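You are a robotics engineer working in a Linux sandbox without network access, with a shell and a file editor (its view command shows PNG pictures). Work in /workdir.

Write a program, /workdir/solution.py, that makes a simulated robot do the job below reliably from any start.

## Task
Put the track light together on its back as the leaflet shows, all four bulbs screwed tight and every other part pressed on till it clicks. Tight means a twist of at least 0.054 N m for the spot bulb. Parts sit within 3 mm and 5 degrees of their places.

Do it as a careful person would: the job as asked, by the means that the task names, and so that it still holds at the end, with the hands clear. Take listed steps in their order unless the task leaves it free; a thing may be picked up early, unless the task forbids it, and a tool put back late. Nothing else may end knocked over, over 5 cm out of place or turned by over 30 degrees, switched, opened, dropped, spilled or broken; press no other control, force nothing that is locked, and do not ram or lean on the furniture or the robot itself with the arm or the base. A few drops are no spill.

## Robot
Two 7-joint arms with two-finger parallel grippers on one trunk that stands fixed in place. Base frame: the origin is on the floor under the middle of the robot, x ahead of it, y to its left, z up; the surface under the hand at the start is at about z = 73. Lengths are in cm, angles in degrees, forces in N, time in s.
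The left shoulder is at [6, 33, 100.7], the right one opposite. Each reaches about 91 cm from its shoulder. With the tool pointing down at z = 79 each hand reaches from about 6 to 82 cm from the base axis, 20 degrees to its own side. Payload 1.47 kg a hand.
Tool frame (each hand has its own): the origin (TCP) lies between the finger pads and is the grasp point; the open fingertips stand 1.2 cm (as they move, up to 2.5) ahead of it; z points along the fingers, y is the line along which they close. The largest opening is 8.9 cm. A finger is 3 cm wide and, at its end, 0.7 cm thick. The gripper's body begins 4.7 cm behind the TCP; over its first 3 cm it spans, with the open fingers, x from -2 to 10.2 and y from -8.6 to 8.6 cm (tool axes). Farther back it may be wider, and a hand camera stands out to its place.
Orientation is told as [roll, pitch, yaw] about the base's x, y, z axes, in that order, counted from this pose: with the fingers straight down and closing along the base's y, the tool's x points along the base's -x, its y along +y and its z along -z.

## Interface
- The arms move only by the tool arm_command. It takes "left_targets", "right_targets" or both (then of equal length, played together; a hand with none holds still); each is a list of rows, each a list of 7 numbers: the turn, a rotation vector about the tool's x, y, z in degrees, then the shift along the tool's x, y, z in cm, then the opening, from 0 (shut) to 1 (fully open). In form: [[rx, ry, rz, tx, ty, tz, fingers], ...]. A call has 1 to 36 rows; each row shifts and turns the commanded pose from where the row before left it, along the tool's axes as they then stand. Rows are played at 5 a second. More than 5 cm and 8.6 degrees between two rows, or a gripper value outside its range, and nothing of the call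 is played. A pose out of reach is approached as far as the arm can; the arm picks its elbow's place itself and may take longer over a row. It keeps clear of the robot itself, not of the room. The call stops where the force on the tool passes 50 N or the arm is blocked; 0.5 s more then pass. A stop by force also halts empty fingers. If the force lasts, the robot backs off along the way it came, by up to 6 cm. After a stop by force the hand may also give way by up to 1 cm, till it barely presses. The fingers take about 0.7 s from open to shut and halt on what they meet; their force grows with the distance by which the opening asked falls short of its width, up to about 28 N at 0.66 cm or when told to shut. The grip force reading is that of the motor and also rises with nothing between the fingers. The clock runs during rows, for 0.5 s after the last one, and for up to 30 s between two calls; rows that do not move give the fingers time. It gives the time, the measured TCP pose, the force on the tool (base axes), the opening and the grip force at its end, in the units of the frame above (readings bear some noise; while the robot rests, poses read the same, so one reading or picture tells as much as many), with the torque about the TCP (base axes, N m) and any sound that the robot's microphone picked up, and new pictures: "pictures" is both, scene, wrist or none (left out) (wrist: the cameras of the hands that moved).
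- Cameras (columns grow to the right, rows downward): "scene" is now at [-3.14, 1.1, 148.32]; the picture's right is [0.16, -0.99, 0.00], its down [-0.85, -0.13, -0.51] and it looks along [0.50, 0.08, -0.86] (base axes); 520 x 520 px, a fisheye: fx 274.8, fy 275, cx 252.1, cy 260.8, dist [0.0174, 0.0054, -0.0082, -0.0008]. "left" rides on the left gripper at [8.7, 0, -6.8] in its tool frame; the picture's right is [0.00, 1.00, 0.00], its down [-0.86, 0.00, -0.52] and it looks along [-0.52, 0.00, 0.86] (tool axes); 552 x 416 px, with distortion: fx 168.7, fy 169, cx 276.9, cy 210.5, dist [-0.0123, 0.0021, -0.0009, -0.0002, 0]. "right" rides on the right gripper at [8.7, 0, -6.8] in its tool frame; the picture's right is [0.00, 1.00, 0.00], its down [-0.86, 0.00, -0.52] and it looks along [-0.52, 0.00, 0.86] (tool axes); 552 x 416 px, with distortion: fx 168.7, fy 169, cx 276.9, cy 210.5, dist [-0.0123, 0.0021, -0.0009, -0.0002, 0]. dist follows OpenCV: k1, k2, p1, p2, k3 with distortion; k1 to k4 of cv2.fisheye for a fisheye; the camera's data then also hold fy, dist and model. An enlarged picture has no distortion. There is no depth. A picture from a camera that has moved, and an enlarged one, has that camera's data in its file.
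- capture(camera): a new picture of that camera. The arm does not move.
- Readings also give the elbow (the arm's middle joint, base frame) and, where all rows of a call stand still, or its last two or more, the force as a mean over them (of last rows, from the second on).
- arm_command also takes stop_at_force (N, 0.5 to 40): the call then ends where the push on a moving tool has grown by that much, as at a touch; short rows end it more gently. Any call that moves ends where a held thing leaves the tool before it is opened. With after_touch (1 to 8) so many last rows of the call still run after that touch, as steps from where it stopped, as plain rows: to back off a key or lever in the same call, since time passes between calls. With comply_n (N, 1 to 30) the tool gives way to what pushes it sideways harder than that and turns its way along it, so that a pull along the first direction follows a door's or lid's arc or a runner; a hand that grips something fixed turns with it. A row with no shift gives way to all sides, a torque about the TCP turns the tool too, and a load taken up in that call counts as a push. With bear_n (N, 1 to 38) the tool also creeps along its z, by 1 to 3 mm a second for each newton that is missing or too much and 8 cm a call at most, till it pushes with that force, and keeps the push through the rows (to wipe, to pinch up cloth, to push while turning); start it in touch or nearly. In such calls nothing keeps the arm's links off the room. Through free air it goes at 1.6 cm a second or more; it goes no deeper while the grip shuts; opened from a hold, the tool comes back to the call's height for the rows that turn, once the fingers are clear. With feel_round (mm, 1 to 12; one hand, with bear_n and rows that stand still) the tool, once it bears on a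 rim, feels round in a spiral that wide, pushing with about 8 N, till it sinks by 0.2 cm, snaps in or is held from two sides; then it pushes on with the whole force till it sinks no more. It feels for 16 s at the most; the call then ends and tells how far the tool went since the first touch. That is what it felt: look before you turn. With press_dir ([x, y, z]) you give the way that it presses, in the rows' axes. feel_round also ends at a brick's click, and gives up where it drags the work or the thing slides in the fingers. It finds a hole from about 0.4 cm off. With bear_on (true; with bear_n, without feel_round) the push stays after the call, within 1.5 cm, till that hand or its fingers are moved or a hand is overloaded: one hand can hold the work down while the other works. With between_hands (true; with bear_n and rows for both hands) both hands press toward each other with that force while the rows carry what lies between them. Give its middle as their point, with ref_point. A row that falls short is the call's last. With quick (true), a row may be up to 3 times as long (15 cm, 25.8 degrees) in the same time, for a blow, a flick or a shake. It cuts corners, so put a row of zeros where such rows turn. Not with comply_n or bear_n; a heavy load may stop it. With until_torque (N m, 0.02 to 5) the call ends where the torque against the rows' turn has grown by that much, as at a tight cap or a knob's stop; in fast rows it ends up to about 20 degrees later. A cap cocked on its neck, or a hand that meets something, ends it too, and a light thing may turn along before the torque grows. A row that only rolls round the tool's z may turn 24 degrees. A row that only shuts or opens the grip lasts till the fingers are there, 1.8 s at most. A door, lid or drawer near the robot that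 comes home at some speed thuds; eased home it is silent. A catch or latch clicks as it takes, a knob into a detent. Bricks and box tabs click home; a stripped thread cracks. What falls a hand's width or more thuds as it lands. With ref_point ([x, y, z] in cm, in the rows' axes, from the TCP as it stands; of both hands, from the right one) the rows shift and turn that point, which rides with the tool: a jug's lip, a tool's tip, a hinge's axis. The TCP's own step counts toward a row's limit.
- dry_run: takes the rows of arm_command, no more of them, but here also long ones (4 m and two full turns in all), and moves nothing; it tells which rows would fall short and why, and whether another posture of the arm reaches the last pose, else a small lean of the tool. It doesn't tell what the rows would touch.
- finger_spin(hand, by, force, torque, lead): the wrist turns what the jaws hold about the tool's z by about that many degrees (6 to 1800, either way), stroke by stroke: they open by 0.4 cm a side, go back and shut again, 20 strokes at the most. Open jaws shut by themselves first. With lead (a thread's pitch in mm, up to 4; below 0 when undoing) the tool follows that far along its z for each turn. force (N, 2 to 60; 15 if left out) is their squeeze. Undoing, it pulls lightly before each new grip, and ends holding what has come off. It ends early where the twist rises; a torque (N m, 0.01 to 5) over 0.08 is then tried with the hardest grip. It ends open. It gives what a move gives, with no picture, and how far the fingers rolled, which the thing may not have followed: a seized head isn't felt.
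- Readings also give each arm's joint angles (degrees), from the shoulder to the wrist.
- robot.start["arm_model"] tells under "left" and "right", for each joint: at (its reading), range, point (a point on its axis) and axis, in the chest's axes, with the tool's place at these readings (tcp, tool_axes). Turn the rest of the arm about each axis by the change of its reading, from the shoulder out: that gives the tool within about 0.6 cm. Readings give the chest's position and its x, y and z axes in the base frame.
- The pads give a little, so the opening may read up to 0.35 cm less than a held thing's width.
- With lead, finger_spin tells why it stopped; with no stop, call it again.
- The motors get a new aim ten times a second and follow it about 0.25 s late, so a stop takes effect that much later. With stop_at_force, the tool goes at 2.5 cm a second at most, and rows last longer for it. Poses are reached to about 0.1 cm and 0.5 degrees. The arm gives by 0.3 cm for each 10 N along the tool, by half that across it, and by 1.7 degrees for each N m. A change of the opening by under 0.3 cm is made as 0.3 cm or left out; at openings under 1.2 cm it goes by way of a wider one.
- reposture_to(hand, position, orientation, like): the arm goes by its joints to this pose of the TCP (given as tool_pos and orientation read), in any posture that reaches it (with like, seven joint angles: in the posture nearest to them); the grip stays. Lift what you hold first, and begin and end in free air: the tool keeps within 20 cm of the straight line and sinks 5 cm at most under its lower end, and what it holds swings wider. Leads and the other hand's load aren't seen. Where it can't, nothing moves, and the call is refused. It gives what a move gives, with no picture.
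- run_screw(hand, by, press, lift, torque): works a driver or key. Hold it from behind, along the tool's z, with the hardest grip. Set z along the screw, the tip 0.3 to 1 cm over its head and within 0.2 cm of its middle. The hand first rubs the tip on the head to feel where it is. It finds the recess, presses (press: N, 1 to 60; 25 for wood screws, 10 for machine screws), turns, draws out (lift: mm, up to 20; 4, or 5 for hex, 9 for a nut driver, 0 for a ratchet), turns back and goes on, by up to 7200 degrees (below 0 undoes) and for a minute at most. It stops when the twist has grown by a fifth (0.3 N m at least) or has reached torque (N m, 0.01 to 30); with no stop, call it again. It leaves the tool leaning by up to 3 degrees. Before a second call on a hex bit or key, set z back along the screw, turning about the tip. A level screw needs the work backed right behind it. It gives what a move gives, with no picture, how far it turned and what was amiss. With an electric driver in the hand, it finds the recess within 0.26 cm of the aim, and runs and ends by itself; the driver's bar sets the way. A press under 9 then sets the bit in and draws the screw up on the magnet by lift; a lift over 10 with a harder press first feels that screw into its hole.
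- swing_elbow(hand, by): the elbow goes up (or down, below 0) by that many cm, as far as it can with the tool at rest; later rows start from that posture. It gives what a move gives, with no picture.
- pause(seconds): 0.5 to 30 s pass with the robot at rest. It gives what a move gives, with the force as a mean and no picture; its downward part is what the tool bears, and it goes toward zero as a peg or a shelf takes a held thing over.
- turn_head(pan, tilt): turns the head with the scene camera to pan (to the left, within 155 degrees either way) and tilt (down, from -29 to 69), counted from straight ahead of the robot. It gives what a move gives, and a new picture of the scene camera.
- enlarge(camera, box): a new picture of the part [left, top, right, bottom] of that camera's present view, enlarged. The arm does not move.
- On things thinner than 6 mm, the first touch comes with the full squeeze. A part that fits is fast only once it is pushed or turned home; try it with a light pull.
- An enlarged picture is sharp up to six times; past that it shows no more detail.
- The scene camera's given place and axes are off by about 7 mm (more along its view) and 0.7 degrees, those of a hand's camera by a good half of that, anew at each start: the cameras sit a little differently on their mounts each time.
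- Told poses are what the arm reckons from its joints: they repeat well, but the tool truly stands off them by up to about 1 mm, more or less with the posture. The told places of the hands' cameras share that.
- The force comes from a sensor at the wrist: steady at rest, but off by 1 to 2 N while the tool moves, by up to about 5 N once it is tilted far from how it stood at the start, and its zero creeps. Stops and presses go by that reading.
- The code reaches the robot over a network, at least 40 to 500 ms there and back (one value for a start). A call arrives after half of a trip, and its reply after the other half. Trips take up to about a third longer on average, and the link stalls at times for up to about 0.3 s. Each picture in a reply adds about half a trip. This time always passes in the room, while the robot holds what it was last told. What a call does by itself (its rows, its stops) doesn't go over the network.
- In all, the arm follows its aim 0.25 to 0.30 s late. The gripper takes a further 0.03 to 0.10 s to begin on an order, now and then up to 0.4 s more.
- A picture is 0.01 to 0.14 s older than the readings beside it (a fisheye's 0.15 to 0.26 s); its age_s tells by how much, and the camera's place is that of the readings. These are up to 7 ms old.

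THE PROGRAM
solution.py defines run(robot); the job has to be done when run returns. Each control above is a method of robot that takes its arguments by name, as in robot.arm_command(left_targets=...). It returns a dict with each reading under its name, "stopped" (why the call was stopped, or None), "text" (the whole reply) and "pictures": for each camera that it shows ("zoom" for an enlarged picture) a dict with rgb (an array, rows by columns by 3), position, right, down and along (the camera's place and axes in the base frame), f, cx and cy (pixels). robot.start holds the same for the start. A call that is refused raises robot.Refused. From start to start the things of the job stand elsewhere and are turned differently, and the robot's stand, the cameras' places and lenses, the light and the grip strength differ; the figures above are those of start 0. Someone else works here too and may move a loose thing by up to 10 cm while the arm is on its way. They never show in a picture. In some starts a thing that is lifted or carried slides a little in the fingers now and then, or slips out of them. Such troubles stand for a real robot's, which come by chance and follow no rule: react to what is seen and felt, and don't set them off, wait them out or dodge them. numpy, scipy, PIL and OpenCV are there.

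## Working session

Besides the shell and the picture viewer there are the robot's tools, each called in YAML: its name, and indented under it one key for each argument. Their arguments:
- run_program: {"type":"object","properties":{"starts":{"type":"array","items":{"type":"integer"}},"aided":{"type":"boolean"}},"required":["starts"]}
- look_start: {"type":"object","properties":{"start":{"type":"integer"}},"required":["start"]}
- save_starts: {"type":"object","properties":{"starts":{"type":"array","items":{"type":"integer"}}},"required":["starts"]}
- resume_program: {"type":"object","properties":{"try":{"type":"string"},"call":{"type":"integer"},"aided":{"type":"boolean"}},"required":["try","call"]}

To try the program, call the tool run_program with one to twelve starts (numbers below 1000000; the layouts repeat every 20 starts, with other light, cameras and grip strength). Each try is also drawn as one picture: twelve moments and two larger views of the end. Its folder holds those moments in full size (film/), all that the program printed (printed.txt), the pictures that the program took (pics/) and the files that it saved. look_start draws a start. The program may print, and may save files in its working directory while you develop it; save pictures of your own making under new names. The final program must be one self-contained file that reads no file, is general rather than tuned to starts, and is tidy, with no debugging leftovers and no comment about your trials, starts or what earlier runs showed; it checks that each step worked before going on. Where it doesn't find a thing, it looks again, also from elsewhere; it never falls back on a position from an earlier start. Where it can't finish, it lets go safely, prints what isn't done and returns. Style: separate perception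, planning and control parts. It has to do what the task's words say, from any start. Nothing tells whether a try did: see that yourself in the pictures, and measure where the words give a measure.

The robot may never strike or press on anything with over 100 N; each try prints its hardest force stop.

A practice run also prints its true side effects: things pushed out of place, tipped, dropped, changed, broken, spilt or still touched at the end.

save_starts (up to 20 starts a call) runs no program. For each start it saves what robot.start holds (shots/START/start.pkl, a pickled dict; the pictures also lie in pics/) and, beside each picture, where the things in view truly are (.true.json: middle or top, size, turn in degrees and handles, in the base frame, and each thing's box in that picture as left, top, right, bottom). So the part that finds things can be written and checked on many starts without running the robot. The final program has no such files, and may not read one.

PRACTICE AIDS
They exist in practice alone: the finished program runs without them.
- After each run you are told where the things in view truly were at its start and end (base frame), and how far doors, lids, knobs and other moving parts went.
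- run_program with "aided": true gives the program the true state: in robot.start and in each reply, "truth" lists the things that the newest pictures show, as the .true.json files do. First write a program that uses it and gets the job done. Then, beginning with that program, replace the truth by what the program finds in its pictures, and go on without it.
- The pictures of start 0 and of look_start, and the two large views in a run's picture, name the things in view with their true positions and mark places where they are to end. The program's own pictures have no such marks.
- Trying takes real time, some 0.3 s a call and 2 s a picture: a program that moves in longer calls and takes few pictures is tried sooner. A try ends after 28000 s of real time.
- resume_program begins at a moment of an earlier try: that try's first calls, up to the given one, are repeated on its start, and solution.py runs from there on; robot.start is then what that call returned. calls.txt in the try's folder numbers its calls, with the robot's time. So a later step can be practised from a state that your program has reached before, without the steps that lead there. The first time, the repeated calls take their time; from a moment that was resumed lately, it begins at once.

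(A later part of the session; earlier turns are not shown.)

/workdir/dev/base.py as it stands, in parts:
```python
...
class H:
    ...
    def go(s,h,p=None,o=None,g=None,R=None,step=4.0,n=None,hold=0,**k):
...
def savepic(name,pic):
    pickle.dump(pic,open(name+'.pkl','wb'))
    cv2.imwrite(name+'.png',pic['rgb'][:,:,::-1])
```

```bash
cd /workdir; ls -R runs/003_start0; grep -v '^\[{' runs/003_start0/printed.txt; cat runs/003_start0/calls.txt
```

```text
runs/003_start0:
calls.txt
film
film.png
l0.pkl
l0.png
l1.pkl
l1.png
lz0.pkl
lz0.png
pics
printed.txt
s0.pkl
s0.png
solution.py
sz0.pkl
sz0.png
sz1.pkl
sz1.png
sz2.pkl
sz2.png

runs/003_start0/film:
00_0s.png
01_0s.png
02_6s.png
03_6s.png
04_6s.png
05_6s.png
06_13s.png
07_13s.png
08_13s.png
09_13s.png
10_13s.png
11_13s.png

runs/003_start0/pics:
000_left.json
000_left.png
000_right.json
000_right.png
000_scene.json
000_scene.png
003_scene.json
003_scene.png
004_zoom.json
004_zoom.png
005_zoom.json
005_zoom.png
006_zoom.json
006_zoom.png
007_left.json
007_left.png
008_zoom.json
008_zoom.png
009_left.json
009_left.png
go left [ 35.  45. 108.] -> [34.87, 45.03, 107.91] [-0.2, -0.1, 0.0] F [-0.2, -0.3, 0.2] T [0.05, -0.03, -0.01] w 8.89 0.0 stop None t 2.5
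go right [ 35. -45. 108.] -> [39.45, -26.33, 108.22] [-0.1, 0.0, 0.2] F [-0.2, 0.4, 0.0] T [-0.04, -0.03, 0.0] w 8.89 0.2 stop stopped in row 3 (right hand): the arm was blocked (forearm on something outside); the commanded pose is now the measured one t 4.3
t: 5.6
left_tool_pos: [34.99, 45.01, 108.0]
left_orientation: [0.0, 0.0, 0.0]
left_force: [0.0, -0.2, -0.2]
left_wrist_torque: [0.03, 0.0, 0.01]
left_gripper_width: 8.89
left_grip_force: 0.0
left_joint angles: [43.0, -49.5, -40.6, 125.4, -29.8, 95.4, -169.1]
left_elbow: [-6.1, 48.92, 122.8]
right_tool_pos: [39.44, -26.31, 108.23]
right_orientation: [0.0, -0.1, 0.3]
right_force: [0.2, -0.1, 0.1]
right_wrist_torque: [0.02, 0.01, 0.01]
right_gripper_width: 8.89
right_grip_force: 0.0
right_joint angles: [71.2, -39.9, -41.1, 121.9, -25.0, 90.2, -142.9]
right_elbow: [4.21, -49.01, 125.69]
chest position: [0.02, 0.0, 100.68]
chest axes: [[1.0, 0.0, 0.0], [0.0, 1.0, 0.0], [0.0, 0.0, 1.0]]
head pan, tilt: [0.1, 45.0]
stops so far: 1
3.63 times; it has an f, cx and cy of its own (520, 520, 3)
3.68 times; it has an f, cx and cy of its own (520, 520, 3)
3.64 times; it has an f, cx and cy of its own (520, 520, 3)
go left [ 62.   2. 100.] -> [62.06, 2.1, 100.04] [-0.2, -30.0, 0.2] F [-0.5, -0.6, -0.2] T [0.07, -0.08, 0.06] w 8.89 0.1 stop None t 10.2
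2.07 times; it has an f, cx and cy of its own (417, 552, 3)
go left [ 62.   2. 100.] -> [61.92, 1.95, 100.07] [-0.1, -0.1, 0.1] F [-0.2, -0.4, -0.1] T [0.06, -0.04, 0.0] w 8.89 0.2 stop None t 12.8
1 2.5 s arm_command
2 4.3 s arm_command
3 5.6 s turn_head
4 5.8 s enlarge
5 5.9 s enlarge
6 6.1 s enlarge
7 10.2 s arm_command
8 10.4 s enlarge
9 12.8 s arm_command
```

View /workdir/runs/003_start0/film.png

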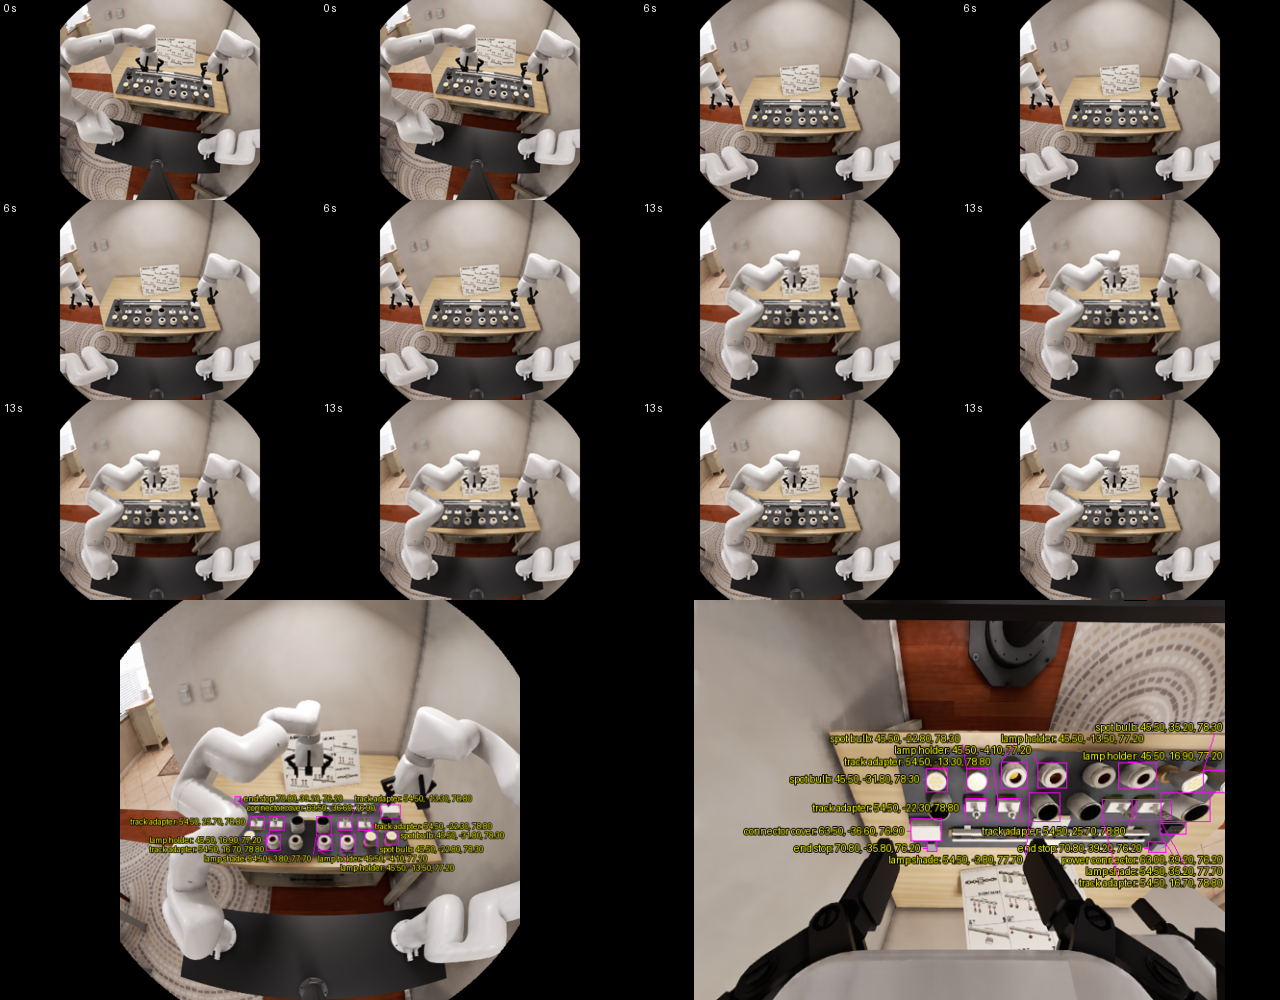

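View /workdir/runs/003_start0/sz0.png

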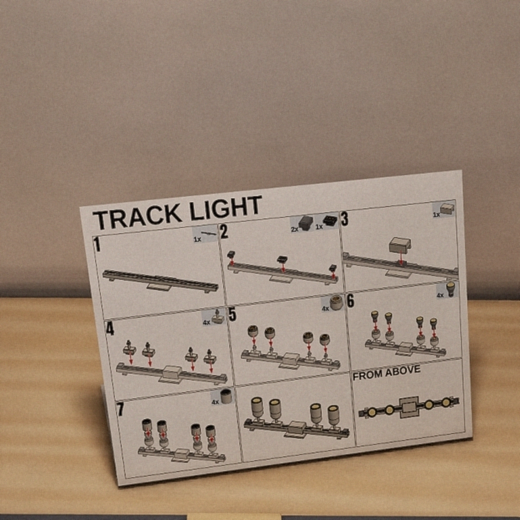

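View /workdir/runs/003_start0/l0.png

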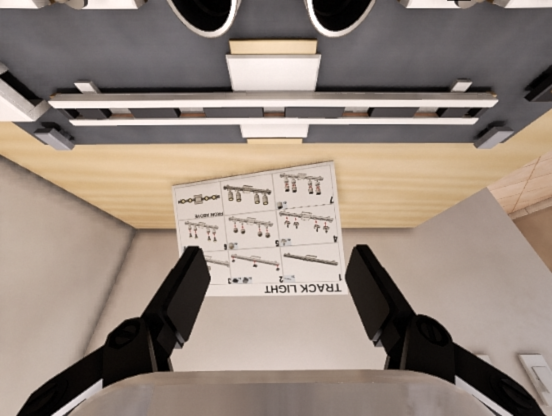

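View /workdir/runs/003_start0/l1.png

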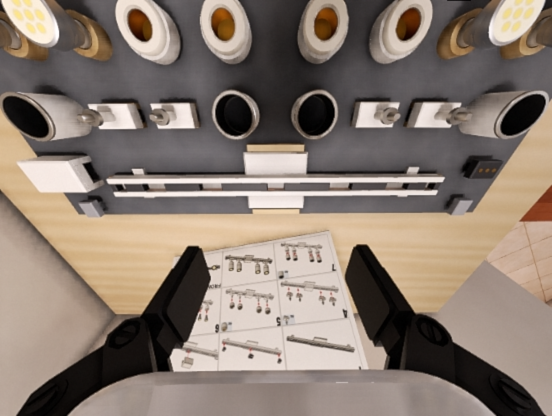

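View /workdir/runs/003_start0/s0.png

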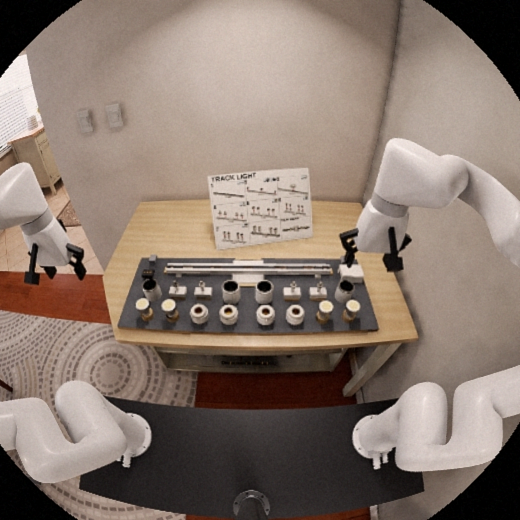

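```bash
cd /workdir; cat dev/base.py > solution.py; cat >> solution.py <<'EOF'
def px(pic,P):
    d=np.array(P)-pic['position']; z=d@pic['along']
    return pic['cx']+pic['f']*(d@pic['right'])/z, pic['cy']+pic['f']*(d@pic['down'])/z
def zoom(robot,cam,pic,P,half,name):
    u,v=px(pic,P)
    b=[max(0,u-half),max(0,v-half*0.75),min(551,u+half),min(415,v+half*0.75)]
    try:
        r=robot.enlarge(camera=cam,box=[int(x) for x in b]); savepic(name,r['pictures']['zoom'])
    except robot.Refused as e: print('refused',name,e)
def run(robot):
    h=H(robot)
    r=h.go('left',[72,2,98],[0,-25,0],pictures='wrist'); p=r['pictures']['left']; savepic('l0',p)
    for i,(a,b) in enumerate([(a,b) for a in (150,215) for b in (140,230,300)]):
        r=robot.enlarge(camera='left',box=[b,a-30,b+110,a+55]); savepic(f'leaf{i}',r['pictures']['zoom'])
    for k,y in enumerate([2,14,28,38]):
        r=h.go('left',[70,y,90],[0,0,0],pictures='wrist'); p=r['pictures']['left']; savepic(f't{k}',p)
        zoom(robot,'left',p,[66,y,76],90,f'tz{k}')
    zoom(robot,'left',p,[63,39.2,77],45,'conn')
    zoom(robot,'left',p,[70.8,39.2,77],45,'stop')
    r=h.go('left',[52,27,92],[0,0,0],pictures='wrist'); p=r['pictures']['left']; savepic(f'p0',p)
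    zoom(robot,'left',p,[54.5,25.7,79],60,'adap')
    zoom(robot,'left',p,[54.5,35.2,79],60,'shade')
    zoom(robot,'left',p,[45.5,16.9,79],60,'holder')
    zoom(robot,'left',p,[45.5,35.2,79],60,'bulb')
    r=h.go('left',[40,27,88],[0,-35,0],pictures='wrist'); p=r['pictures']['left']; savepic(f'p1',p)
    zoom(robot,'left',p,[54.5,25.7,79],45,'adap2')
    zoom(robot,'left',p,[45.5,16.9,78],60,'holder2')
    zoom(robot,'left',p,[45.5,26,78],60,'bulb2')
EOF
```

```text
(no output)
```

run_program:
  starts: [0]

```text
start 0: the program ran to its end; ended at 17 s after 26 calls; force stops 0; side effects: none; picture: runs/004_start0/film.png
truly, at the start (base frame, cm): end stop middle [70.8, 39.2, 76.2], turned -90.0 degrees; track adapter middle [54.5, 25.7, 78.8], turned -90.0 degrees; track adapter middle [54.5, -13.3, 78.8], turned -90.0 degrees; track adapter middle [54.5, -22.3, 78.8], turned -90.0 degrees; end stop middle [70.8, -35.8, 76.2], turned -90.0 degrees; lamp holder middle [45.5, 16.9, 77.2], turned -90.0 degrees; lamp holder middle [45.5, -4.1, 77.2], turned -90.0 degrees; power connector middle [63.0, 39.2, 76.2], turned -90.0 degrees; lamp holder middle [45.5, -13.5, 77.2], turned -90.0 degrees; spot bulb middle [45.5, 35.2, 78.3], turned -90.0 degrees; connector cover middle [63.5, -36.6, 76.9], turned -90.0 degrees; spot bulb middle [45.5, -22.8, 78.3], turned -90.0 degrees; spot bulb middle [45.5, -31.8, 78.3], turned -90.0 degrees; lamp shade middle [54.5, 35.2, 77.7], turned -90.0 degrees; track adapter middle [54.5, 16.7, 78.8], turned -90.0 degrees; lamp shade middle [54.5, -3.8, 77.7], turned -90.0 degrees
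truly, at the end (base frame, cm): end stop middle [70.8, 39.2, 76.2], turned -90.0 degrees; track adapter middle [54.5, 25.7, 78.8], turned -90.0 degrees; track adapter middle [54.5, -13.3, 78.8], turned -90.0 degrees; track adapter middle [54.5, -22.3, 78.8], turned -90.0 degrees; end stop middle [70.8, -35.8, 76.2], turned -90.0 degrees; lamp holder middle [45.5, 16.9, 77.2], turned -90.0 degrees; lamp holder middle [45.5, -4.1, 77.2], turned -90.0 degrees; power connector middle [63.0, 39.2, 76.2], turned -90.0 degrees; lamp holder middle [45.5, -13.5, 77.2], turned -90.0 degrees; spot bulb middle [45.5, 35.2, 78.3], turned -90.0 degrees; connector cover middle [63.5, -36.6, 76.9], turned -90.0 degrees; spot bulb middle [45.5, -22.8, 78.3], turned -90.0 degrees; spot bulb middle [45.5, -31.8, 78.3], turned -90.0 degrees; lamp shade middle [54.5, 35.2, 77.7], turned -90.0 degrees; track adapter middle [54.5, 16.7, 78.8], turned -90.0 degrees; lamp shade middle [54.5, -3.8, 77.7], turned -90.0 degrees
go left [72.  2. 98.] -> [71.98, 2.01, 97.85] [0.1, -24.8, -0.1] F [0.3, 0.1, -0.6] T [-0.02, -0.01, 0.01] w 8.89 0.0 stop None t 2.4
go left [70.  2. 90.] -> [69.9, 2.01, 89.88] [0.0, -0.1, 0.0] F [-0.9, -0.2, -0.3] T [0.04, -0.13, 0.01] w 8.89 0.0 stop None t 5.1
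go left [70. 14. 90.] -> [69.96, 13.96, 89.98] [0.1, 0.0, 0.0] F [-0.2, -0.2, -0.1] T [0.04, -0.03, 0.0] w 8.89 0.1 stop None t 7.5
go left [70. 28. 90.] -> [69.99, 27.95, 90.0] [0.1, 0.0, 0.1] F [-0.5, 0.0, 0.0] T [0.02, -0.09, -0.01] w 8.89 0.2 stop None t 9.3
go left [70. 38. 90.] -> [70.0, 37.98, 89.98] [0.1, 0.0, 0.1] F [0.1, -0.1, -0.3] T [0.03, 0.02, -0.01] w 8.89 0.0 stop None t 11.0
go left [52. 27. 92.] -> [52.02, 26.93, 91.99] [0.1, 0.0, 0.0] F [-0.3, -0.3, 0.1] T [0.05, -0.05, 0.0] w 8.89 0.1 stop None t 14.2
go left [40. 27. 88.] -> [39.99, 26.94, 88.02] [0.0, -34.9, 0.2] F [-0.1, -0.6, -0.1] T [0.07, -0.01, 0.06] w 8.89 0.0 stop None t 16.5
```

```bash
cd /workdir; cat > dev/mont.py <<'EOF'
import sys,cv2,numpy as np
def mont(files,out,cols=2,rot=False,w=None):
    ims=[]
    for f in files:
        im=cv2.imread(f)
        if im is None: print('missing',f); continue
        if rot: im=im[::-1,::-1].copy()
        if w: im=cv2.resize(im,(w,int(im.shape[0]*w/im.shape[1])),interpolation=cv2.INTER_CUBIC if w>im.shape[1] else cv2.INTER_AREA)
        cv2.putText(im,f.split('/')[-1],(5,15),0,0.5,(0,255,255),1); ims.append(im)
    H=max(i.shape[0] for i in ims);W=max(i.shape[1] for i in ims)
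    rows=(len(ims)+cols-1)//cols
    o=np.zeros((rows*H,cols*W,3),np.uint8)
    for k,i in enumerate(ims): o[k//cols*H:k//cols*H+i.shape[0],k%cols*W:k%cols*W+i.shape[1]]=i
    cv2.imwrite(out,o)
if __name__=='__main__':
    a=sys.argv[1:]; rot='-r' in a; a=[x for x in a if x!='-r']
    w=None
    if '-w' in a: i=a.index('-w'); w=int(a[i+1]); del a[i:i+2]
    mont(a[2:],a[0],int(a[1]),rot,w)
EOF
R=runs/004_start0; python3 dev/mont.py pics/m1.png 3 -r $R/leaf5.png $R/leaf4.png $R/leaf3.png $R/leaf2.png $R/leaf1.png $R/leaf0.png
python3 dev/mont.py pics/m2.png 2 $R/t0.png $R/tz0.png $R/tz1.png $R/tz2.png $R/conn.png $R/stop.png
python3 dev/mont.py pics/m3.png 3 $R/p0.png $R/adap.png $R/shade.png $R/holder.png $R/bulb.png $R/p1.png $R/adap2.png $R/holder2.png $R/bulb2.png
```

```text
(no output)
```

View /workdir/pics/m1.png

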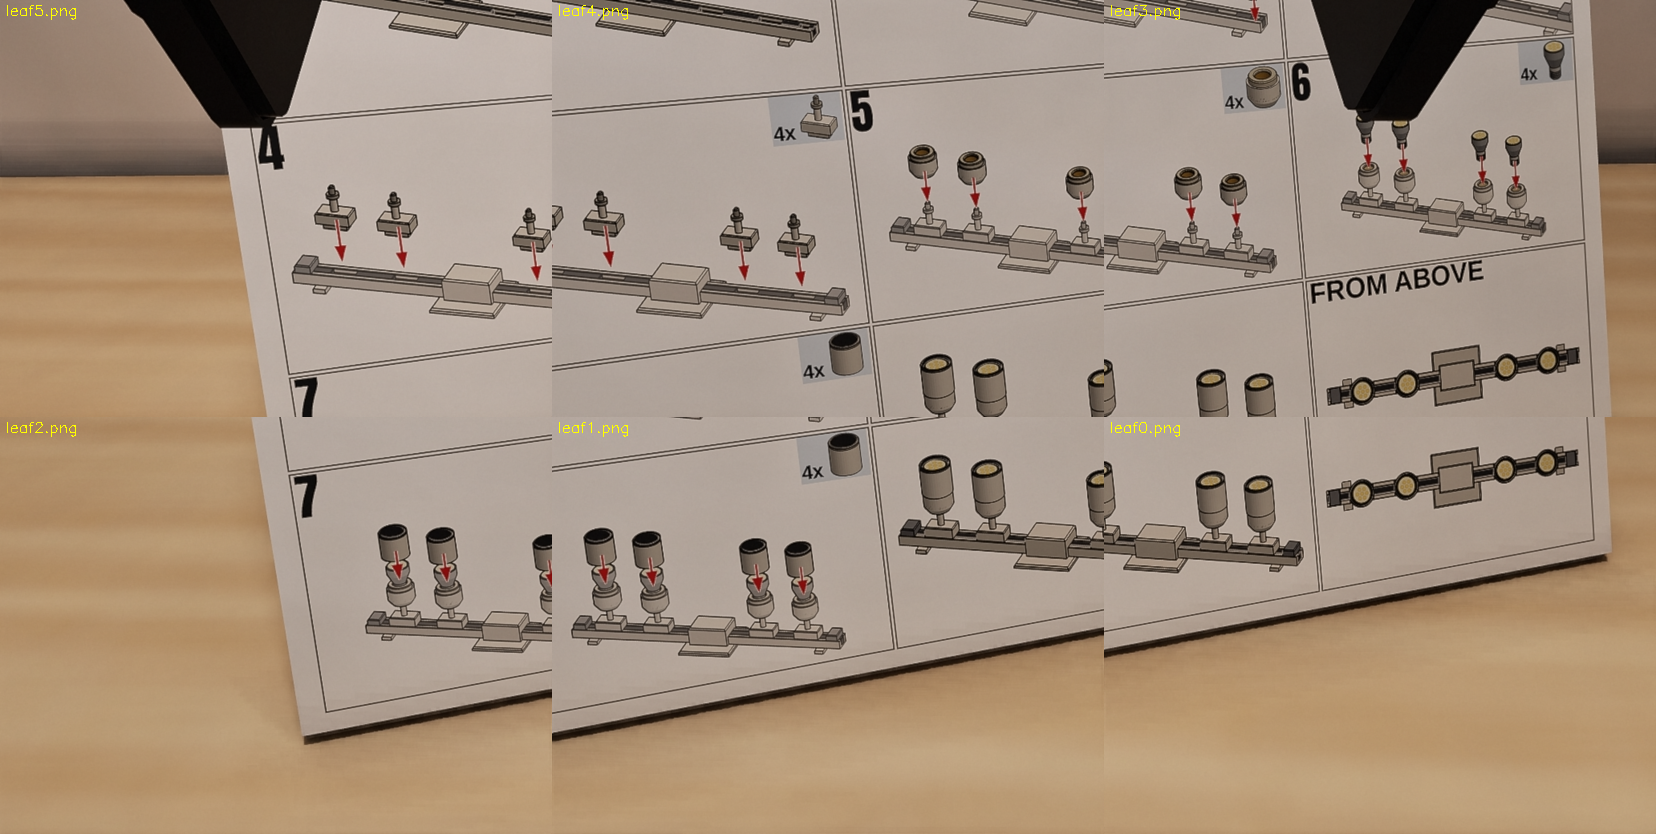

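View /workdir/pics/m2.png

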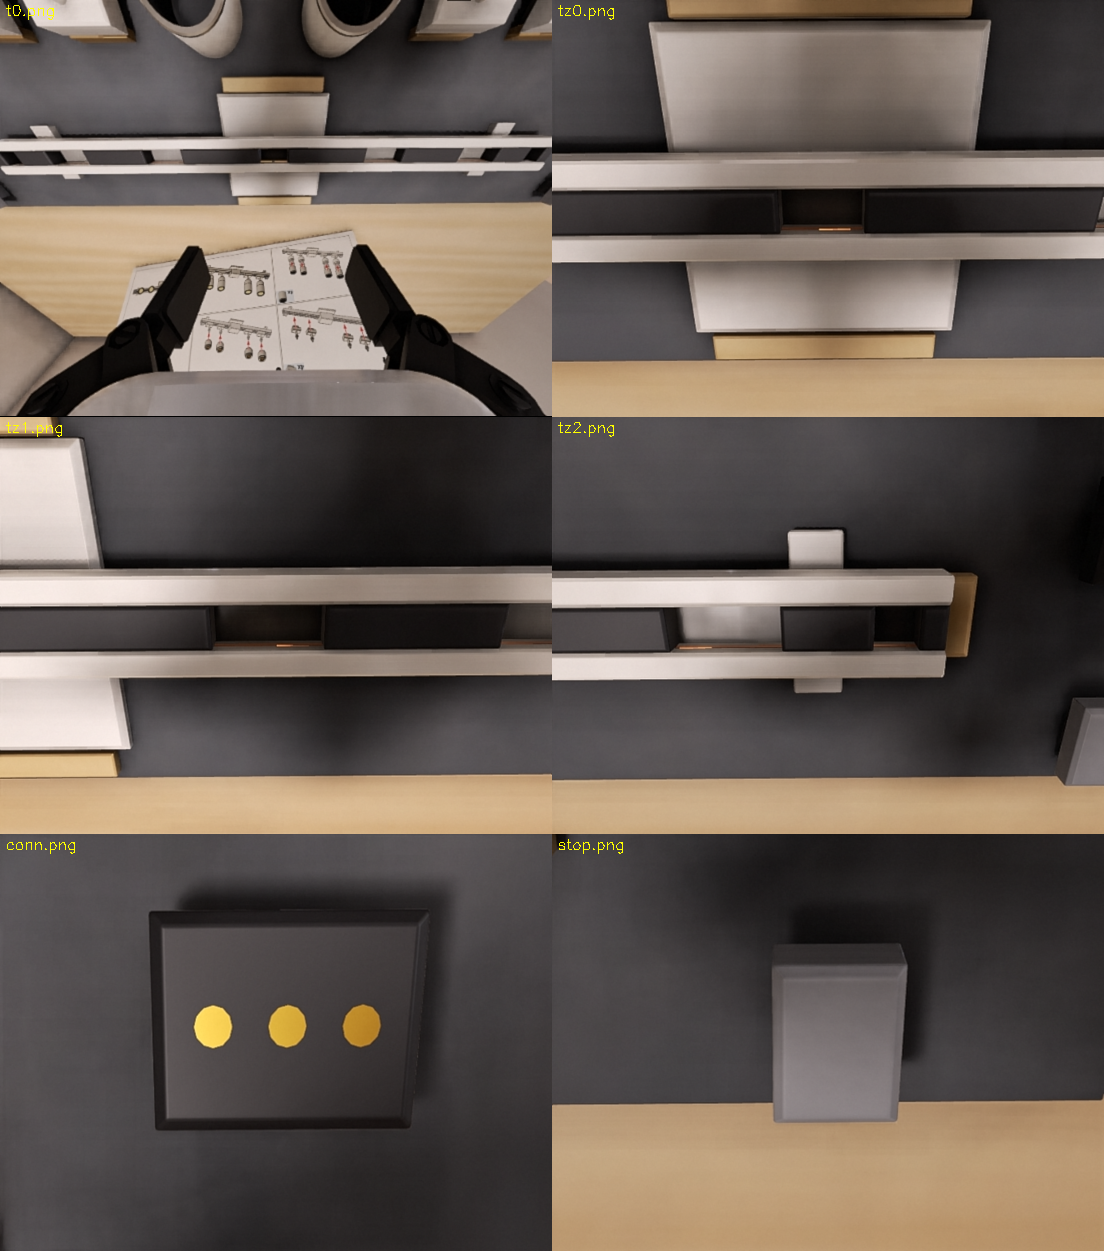

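View /workdir/pics/m3.png

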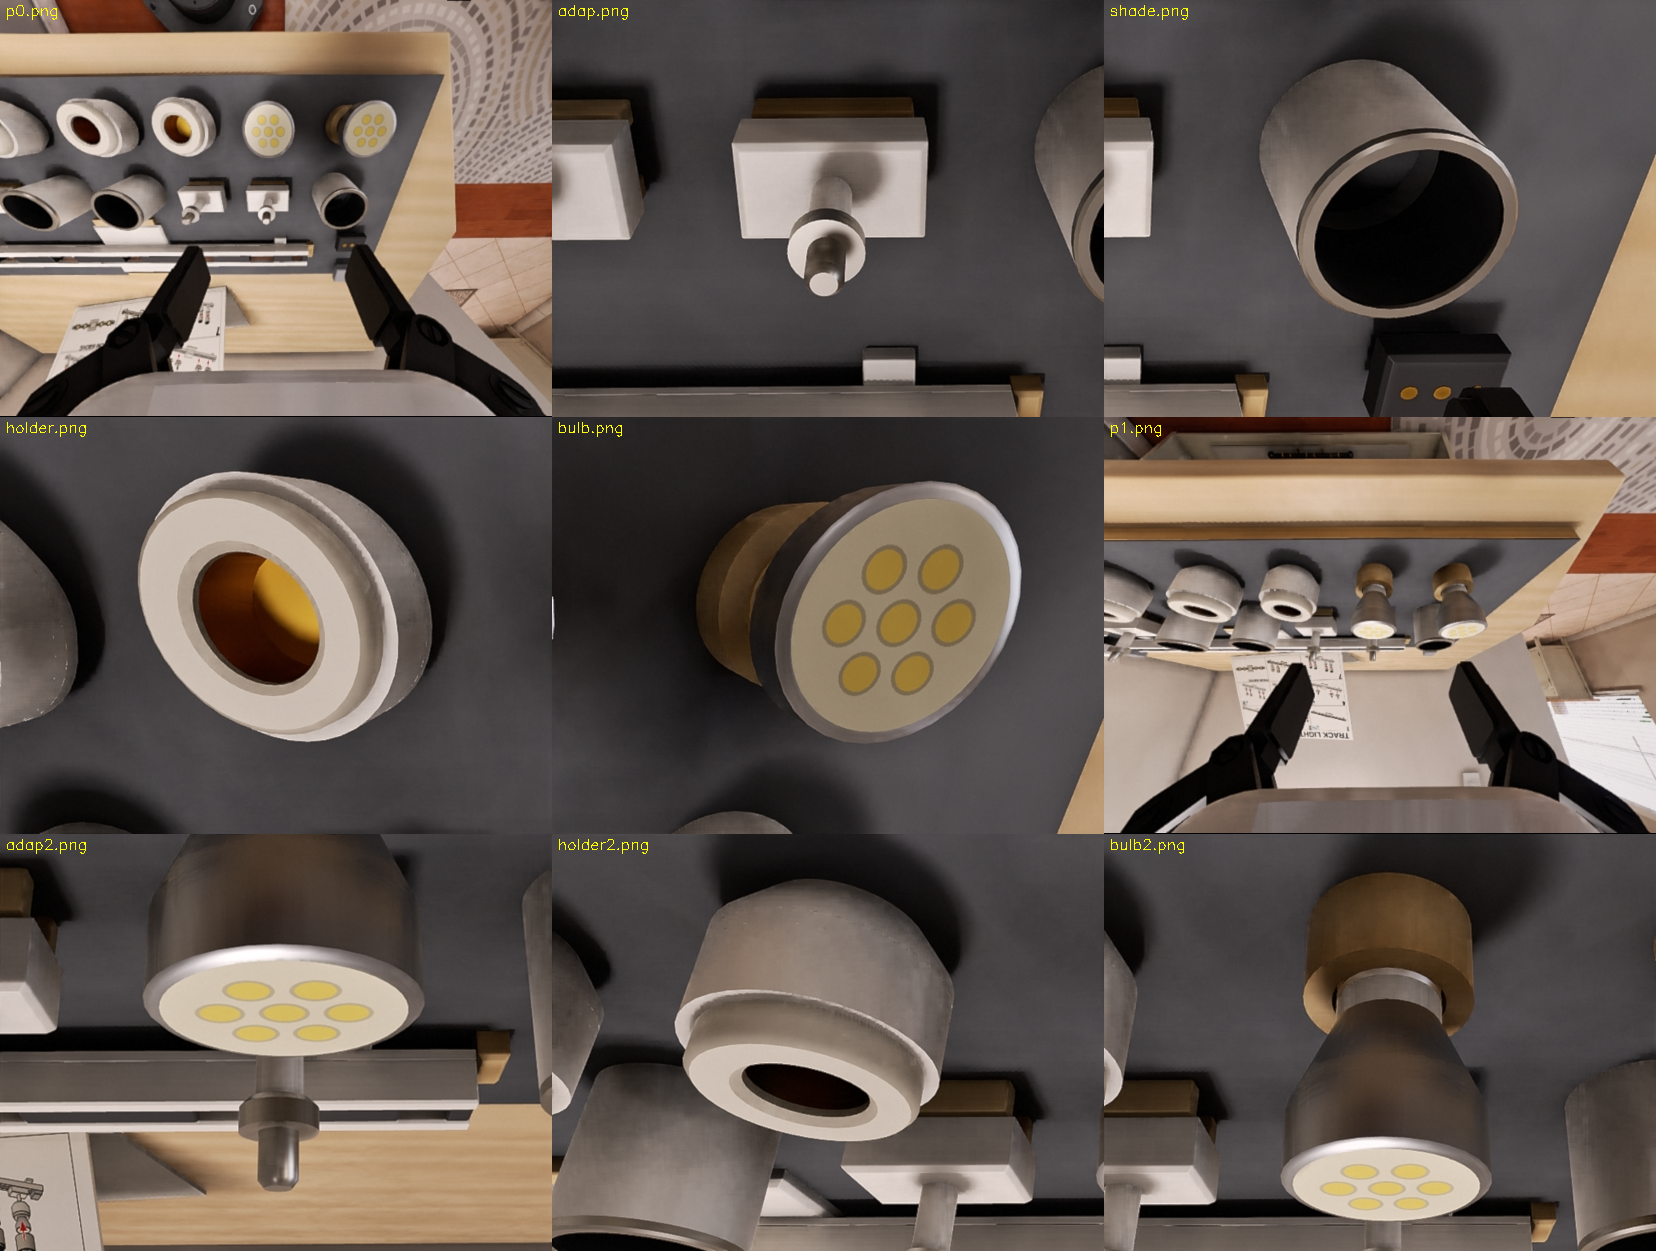

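```bash
cd /workdir; python3 - <<'EOF'
import pickle,cv2,numpy as np
ims=[]
for s in range(20):
    d=pickle.load(open(f'shots/{s}/start.pkl','rb'))
    p=d['pictures']
    print(s,d['left_tool_pos'],d['right_tool_pos'],d['left_elbow'],d['right_elbow'],d['right_joint angles'],d['head pan, tilt'],[(round(p[c]['f'],1),p[c]['rgb'].shape[:2]) for c in p])
    im=cv2.resize(p['scene']['rgb'][:,:,::-1],(330,330),interpolation=cv2.INTER_AREA); cv2.putText(im,str(s),(5,20),0,0.7,(0,255,255),2); ims.append(im)
cv2.imwrite('pics/all.png',np.vstack([np.hstack(ims[i*5:i*5+5]) for i in range(4)]))
EOF
```

```text
0 [44.35, 13.25, 102.47] [40.09, -23.12, 108.18] [7.18, 34.11, 130.39] [6.29, -48.18, 126.3] [77.3, -37.4, -43.3, 120.0, -24.6, 89.1, -139.1] [8.9, 59.4] [(274.8, (520, 520)), (168.7, (416, 552)), (168.7, (416, 552))]
1 [38.44, 7.49, 105.35] [39.8, -23.54, 104.62] [5.51, 34.6, 130.4] [3.61, -46.21, 127.32] [65.7, -34.1, -38.4, 127.2, -20.7, 81.3, -144.3] [-5.7, 53.1] [(274.8, (520, 520)), (168.7, (416, 552)), (168.7, (416, 552))]
2 [45.05, 10.73, 104.63] [43.81, -35.42, 104.86] [7.98, 31.79, 130.41] [4.73, -18.48, 126.7] [-69.0, -34.9, 50.0, 121.6, 26.1, 83.3, 152.0] [11.5, 46.4] [(274.8, (520, 520)), (168.7, (416, 552)), (168.7, (416, 552))]
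3 [38.91, 4.67, 108.47] [39.96, -23.42, 110.37] [6.19, 32.01, 130.51] [6.42, -48.1, 126.3] [78.0, -37.4, -42.4, 116.4, -24.3, 92.6, -139.2] [18.1, 39.0] [(274.8, (520, 520)), (168.7, (416, 552)), (168.7, (416, 552))]
4 [49.37, 9.89, 103.31] [42.87, -31.8, 100.64] [11.79, 30.21, 129.81] [2.09, -19.3, 126.8] [-58.2, -34.5, 48.6, 129.8, 26.0, 76.1, 158.3] [6.1, 58.0] [(274.8, (520, 520)), (168.7, (416, 552)), (168.7, (416, 552))]
5 [37.77, 10.22, 108.94] [50.77, -42.56, 101.32] [4.49, 36.71, 130.19] [9.31, -33.31, 130.3] [-24.9, -4.0, 12.4, 113.6, 0.9, 70.1, 167.2] [19.1, 52.2] [(274.8, (520, 520)), (168.7, (416, 552)), (168.7, (416, 552))]
6 [38.37, 8.03, 109.73] [37.94, -26.55, 108.44] [5.29, 34.8, 130.41] [0.11, -45.2, 127.19] [53.3, -35.5, -29.5, 124.4, -16.6, 87.5, -150.7] [-0.6, 49.5] [(274.8, (520, 520)), (168.7, (416, 552)), (168.7, (416, 552))]
7 [38.77, 5.75, 109.21] [41.98, -26.61, 102.46] [5.6, 32.59, 130.49] [4.1, -46.21, 127.3] [65.6, -33.1, -44.3, 128.0, -23.0, 78.0, -148.6] [-12.0, 59.5] [(274.8, (520, 520)), (168.7, (416, 552)), (168.7, (416, 552))]
8 [38.59, 7.09, 107.65] [46.89, -28.98, 103.64] [5.2, 33.8, 130.41] [6.39, -42.5, 128.89] [66.7, -23.3, -51.6, 118.7, -18.6, 76.9, -158.2] [2.1, 58.4] [(274.8, (520, 520)), (168.7, (416, 552)), (168.7, (416, 552))]
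9 [45.56, 8.25, 104.4] [39.3, -24.42, 110.3] [9.39, 30.79, 130.21] [5.8, -48.92, 125.8] [76.6, -39.4, -41.4, 117.7, -25.0, 93.5, -139.3] [10.7, 54.4] [(274.8, (520, 520)), (168.7, (416, 552)), (168.7, (416, 552))]
10 [38.89, 4.45, 109.19] [39.79, -23.78, 106.29] [6.5, 32.09, 130.4] [3.8, -46.4, 127.19] [66.7, -34.6, -38.2, 124.5, -20.8, 84.2, -144.1] [-5.6, 54.9] [(274.8, (520, 520)), (168.7, (416, 552)), (168.7, (416, 552))]
11 [44.77, 11.74, 100.12] [44.66, -36.3, 101.96] [7.7, 32.0, 130.38] [4.11, -23.2, 128.68] [-57.6, -25.7, 44.4, 125.3, 18.3, 74.4, 158.8] [1.6, 46.4] [(274.8, (520, 520)), (168.7, (416, 552)), (168.7, (416, 552))]
12 [45.72, 6.96, 100.97] [39.55, -24.1, 107.62] [10.21, 30.2, 130.01] [5.5, -48.82, 125.9] [75.3, -39.0, -42.3, 122.1, -25.1, 89.0, -139.5] [-4.7, 46.7] [(274.8, (520, 520)), (168.7, (416, 552)), (168.7, (416, 552))]
13 [44.51, 12.68, 103.95] [39.0, -24.91, 109.01] [7.21, 33.39, 130.4] [3.9, -47.9, 126.4] [69.4, -37.7, -38.4, 120.9, -22.3, 90.2, -142.8] [20.5, 57.0] [(274.8, (520, 520)), (168.7, (416, 552)), (168.7, (416, 552))]
14 [48.64, 9.13, 108.38] [45.53, -26.7, 102.21] [11.61, 30.1, 129.79] [6.21, -43.2, 128.71] [67.9, -25.2, -49.7, 122.7, -19.6, 75.0, -153.8] [19.3, 29.7] [(274.8, (520, 520)), (168.7, (416, 552)), (168.7, (416, 552))]
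15 [44.83, 11.54, 104.17] [36.32, -28.68, 109.19] [7.41, 32.09, 130.39] [-1.49, -46.59, 126.11] [51.7, -40.0, -28.8, 125.6, -18.0, 90.7, -151.4] [11.4, 39.5] [(274.8, (520, 520)), (168.7, (416, 552)), (168.7, (416, 552))]
16 [44.45, 12.95, 100.57] [40.48, -22.37, 108.18] [7.49, 33.6, 130.4] [6.7, -47.59, 126.7] [78.1, -35.9, -43.8, 119.2, -23.9, 88.5, -139.1] [0.1, 47.4] [(274.8, (520, 520)), (168.7, (416, 552)), (168.7, (416, 552))]
17 [45.27, 9.58, 105.12] [43.19, -31.33, 105.11] [8.5, 31.39, 130.28] [3.0, -17.69, 126.1] [-64.0, -37.4, 49.6, 122.2, 27.7, 84.8, 156.5] [3.1, 48.9] [(274.8, (520, 520)), (168.7, (416, 552)), (168.7, (416, 552))]
18 [45.15, 10.26, 103.59] [39.16, -30.77, 110.01] [8.18, 31.62, 130.29] [0.88, -47.3, 126.3] [58.6, -38.4, -36.7, 120.2, -21.8, 92.0, -152.6] [-9.4, 59.2] [(274.8, (520, 520)), (168.7, (416, 552)), (168.7, (416, 552))]
19 [38.68, 5.99, 108.58] [43.56, -34.87, 100.63] [5.51, 32.72, 130.5] [2.81, -22.6, 128.4] [-53.5, -27.8, 42.8, 129.3, 19.3, 72.8, 159.8] [6.1, 58.7] [(274.8, (520, 520)), (168.7, (416, 552)), (168.7, (416, 552))]
```

View /workdir/pics/all.png

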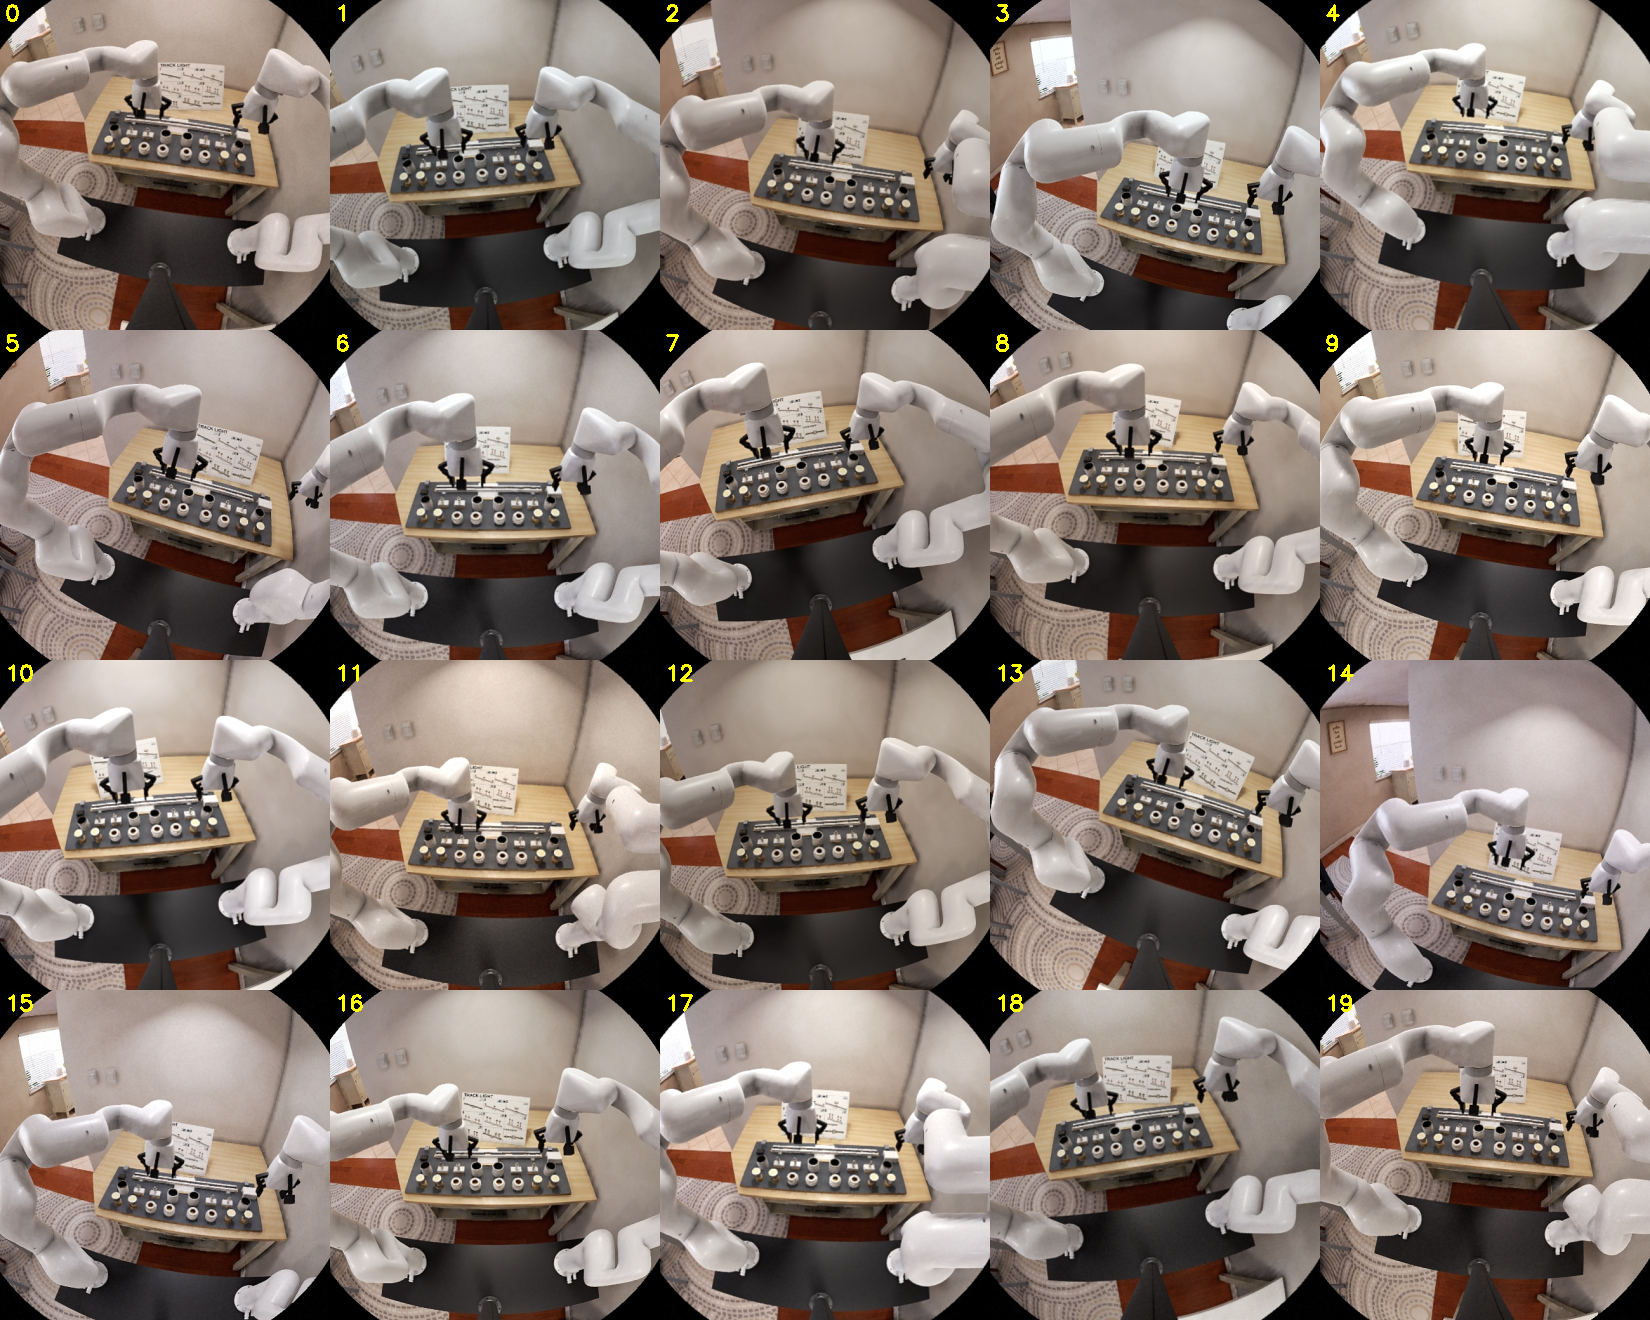

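```bash
cd /workdir
python3 - <<'EOF'
import pickle,numpy as np,cv2
d=pickle.load(open('shots/0/start.pkl','rb'))
p=d['pictures']['right']
def ray(p,u,v):
    K=np.array([[p['f'],0,p['cx']],[0,p.get('fy',p['f']),p['cy']],[0,0,1]])
    if p.get('model')=='fisheye': x,y=cv2.fisheye.undistortPoints(np.array([[[u,v]]],float),K,p['dist'])[0,0]
    else: x,y=cv2.undistortPoints(np.array([[[u,v]]],float),K,p.get('dist',np.zeros(5)))[0,0]
    return p['right']*x+p['down']*y+p['along']
def hit(p,u,v,z):
    r=ray(p,u,v); return p['position']+r*(z-p['position'][2])/r[2]
for uv in [(203,20),(216,120)]: print('floor',hit(p,*uv,0))
for uv in [(128,133),(203,318)]: print('table',hit(p,*uv,73))
p=pickle.load(open('runs/003_start0/s0.pkl','rb'))
for uv in [(417,339),(116,341),(143,201),(362,203)]: print('table',hit(p,*uv,73))
for uv in [(378,331),(118,330),(140,258)]: print('mat',hit(p,*uv,74.8))
for uv in [(216,249),(312,238)]: print('leaflet',hit(p,*uv,73))
for s in range(20):
    d=pickle.load(open(f'shots/{s}/start.pkl','rb')); m=d['arm_model']['right']
    e=np.array(m['point'][3]);a=np.array(m['axis'][3]);w=np.array(m['point'][4])
    print(s,e,a,np.round(e-a*10,1))
EOF
cp runs/003_start0/s0.png pics/s0.png; python3 dev/mont.py pics/m1.png 2 -w 800 runs/003_start0/s0.png runs/003_start0/pics/000_right.png
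```

```text
floor [-5.01039350e+00 -5.81054967e+01 -1.42108547e-14]
floor [ 37.2063103  -59.55959553   0.        ]
table [ 36.11573789 -57.03424717  73.        ]
table [116.46649958 -58.1019646   73.        ]
table [ 37.36682959 -57.38488732  73.        ]
table [37.69234668 45.73477607 73.        ]
table [122.54082038  60.68539502  73.        ]
table [120.67315538 -60.12829417  73.        ]
mat [ 41.02031934 -41.84172451  74.8       ]
mat [41.02476689 45.18371493 74.8       ]
mat [75.55279028 46.61073495 74.8       ]
leaflet [82.72797708 15.22869392 73.        ]
leaflet [ 90.05219238 -26.33913164  73.        ]
0 [  6.28 -48.19  25.6 ] [-0.5908  0.6911  0.4164] [ 12.2 -55.1  21.4]
1 [  3.63 -46.2   26.58] [-0.5039  0.7907  0.3477] [  8.7 -54.1  23.1]
2 [  4.75 -18.51  25.97] [ 0.3755  0.8169 -0.4377] [  1.  -26.7  30.3]
3 [  6.39 -48.12  25.64] [-0.611   0.6778  0.409 ] [ 12.5 -54.9  21.6]
4 [  2.11 -19.27  26.12] [ 0.2349  0.8744 -0.4246] [ -0.2 -28.   30.4]
5 [  9.27 -33.27  29.58] [ 0.2162  0.9762 -0.0149] [  7.1 -43.   29.7]
6 [  0.12 -45.22  26.5 ] [-0.4579  0.8416  0.2865] [  4.7 -53.6  23.6]
7 [  4.05 -46.21  26.6 ] [-0.41    0.8286  0.3812] [  8.1 -54.5  22.8]
8 [  6.38 -42.54  28.19] [-0.2855  0.9066  0.3107] [  9.2 -51.6  25.1]
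9 [  5.79 -48.93  25.15] [-0.6116  0.6707  0.4195] [ 11.9 -55.6  21. ]
10 [  3.76 -46.44  26.46] [-0.5207  0.7781  0.3512] [  9.  -54.2  22.9]
11 [  4.11 -23.17  28.03] [ 0.2648  0.9155 -0.303 ] [  1.5 -32.3  31.1]
12 [  5.49 -48.83  25.2 ] [-0.5822  0.6937  0.424 ] [ 11.3 -55.8  21. ]
13 [  3.9  -47.86  25.71] [-0.5602  0.7362  0.3798] [  9.5 -55.2  21.9]
14 [  6.17 -43.21  27.96] [-0.3391  0.883   0.3245] [  9.6 -52.   24.7]
15 [ -1.48 -46.58  25.41] [-0.4589  0.8327  0.3098] [  3.1 -54.9  22.3]
16 [  6.64 -47.55  25.96] [-0.5911  0.6972  0.4055] [ 12.6 -54.5  21.9]
17 [  2.98 -17.69  25.35] [ 0.3164  0.8283 -0.4625] [ -0.2 -26.   30. ]
18 [  0.91 -47.34  25.58] [-0.4395  0.818   0.3711] [  5.3 -55.5  21.9]
19 [  2.77 -22.63  27.71] [ 0.2335  0.9193 -0.3169] [  0.4 -31.8  30.9]
```

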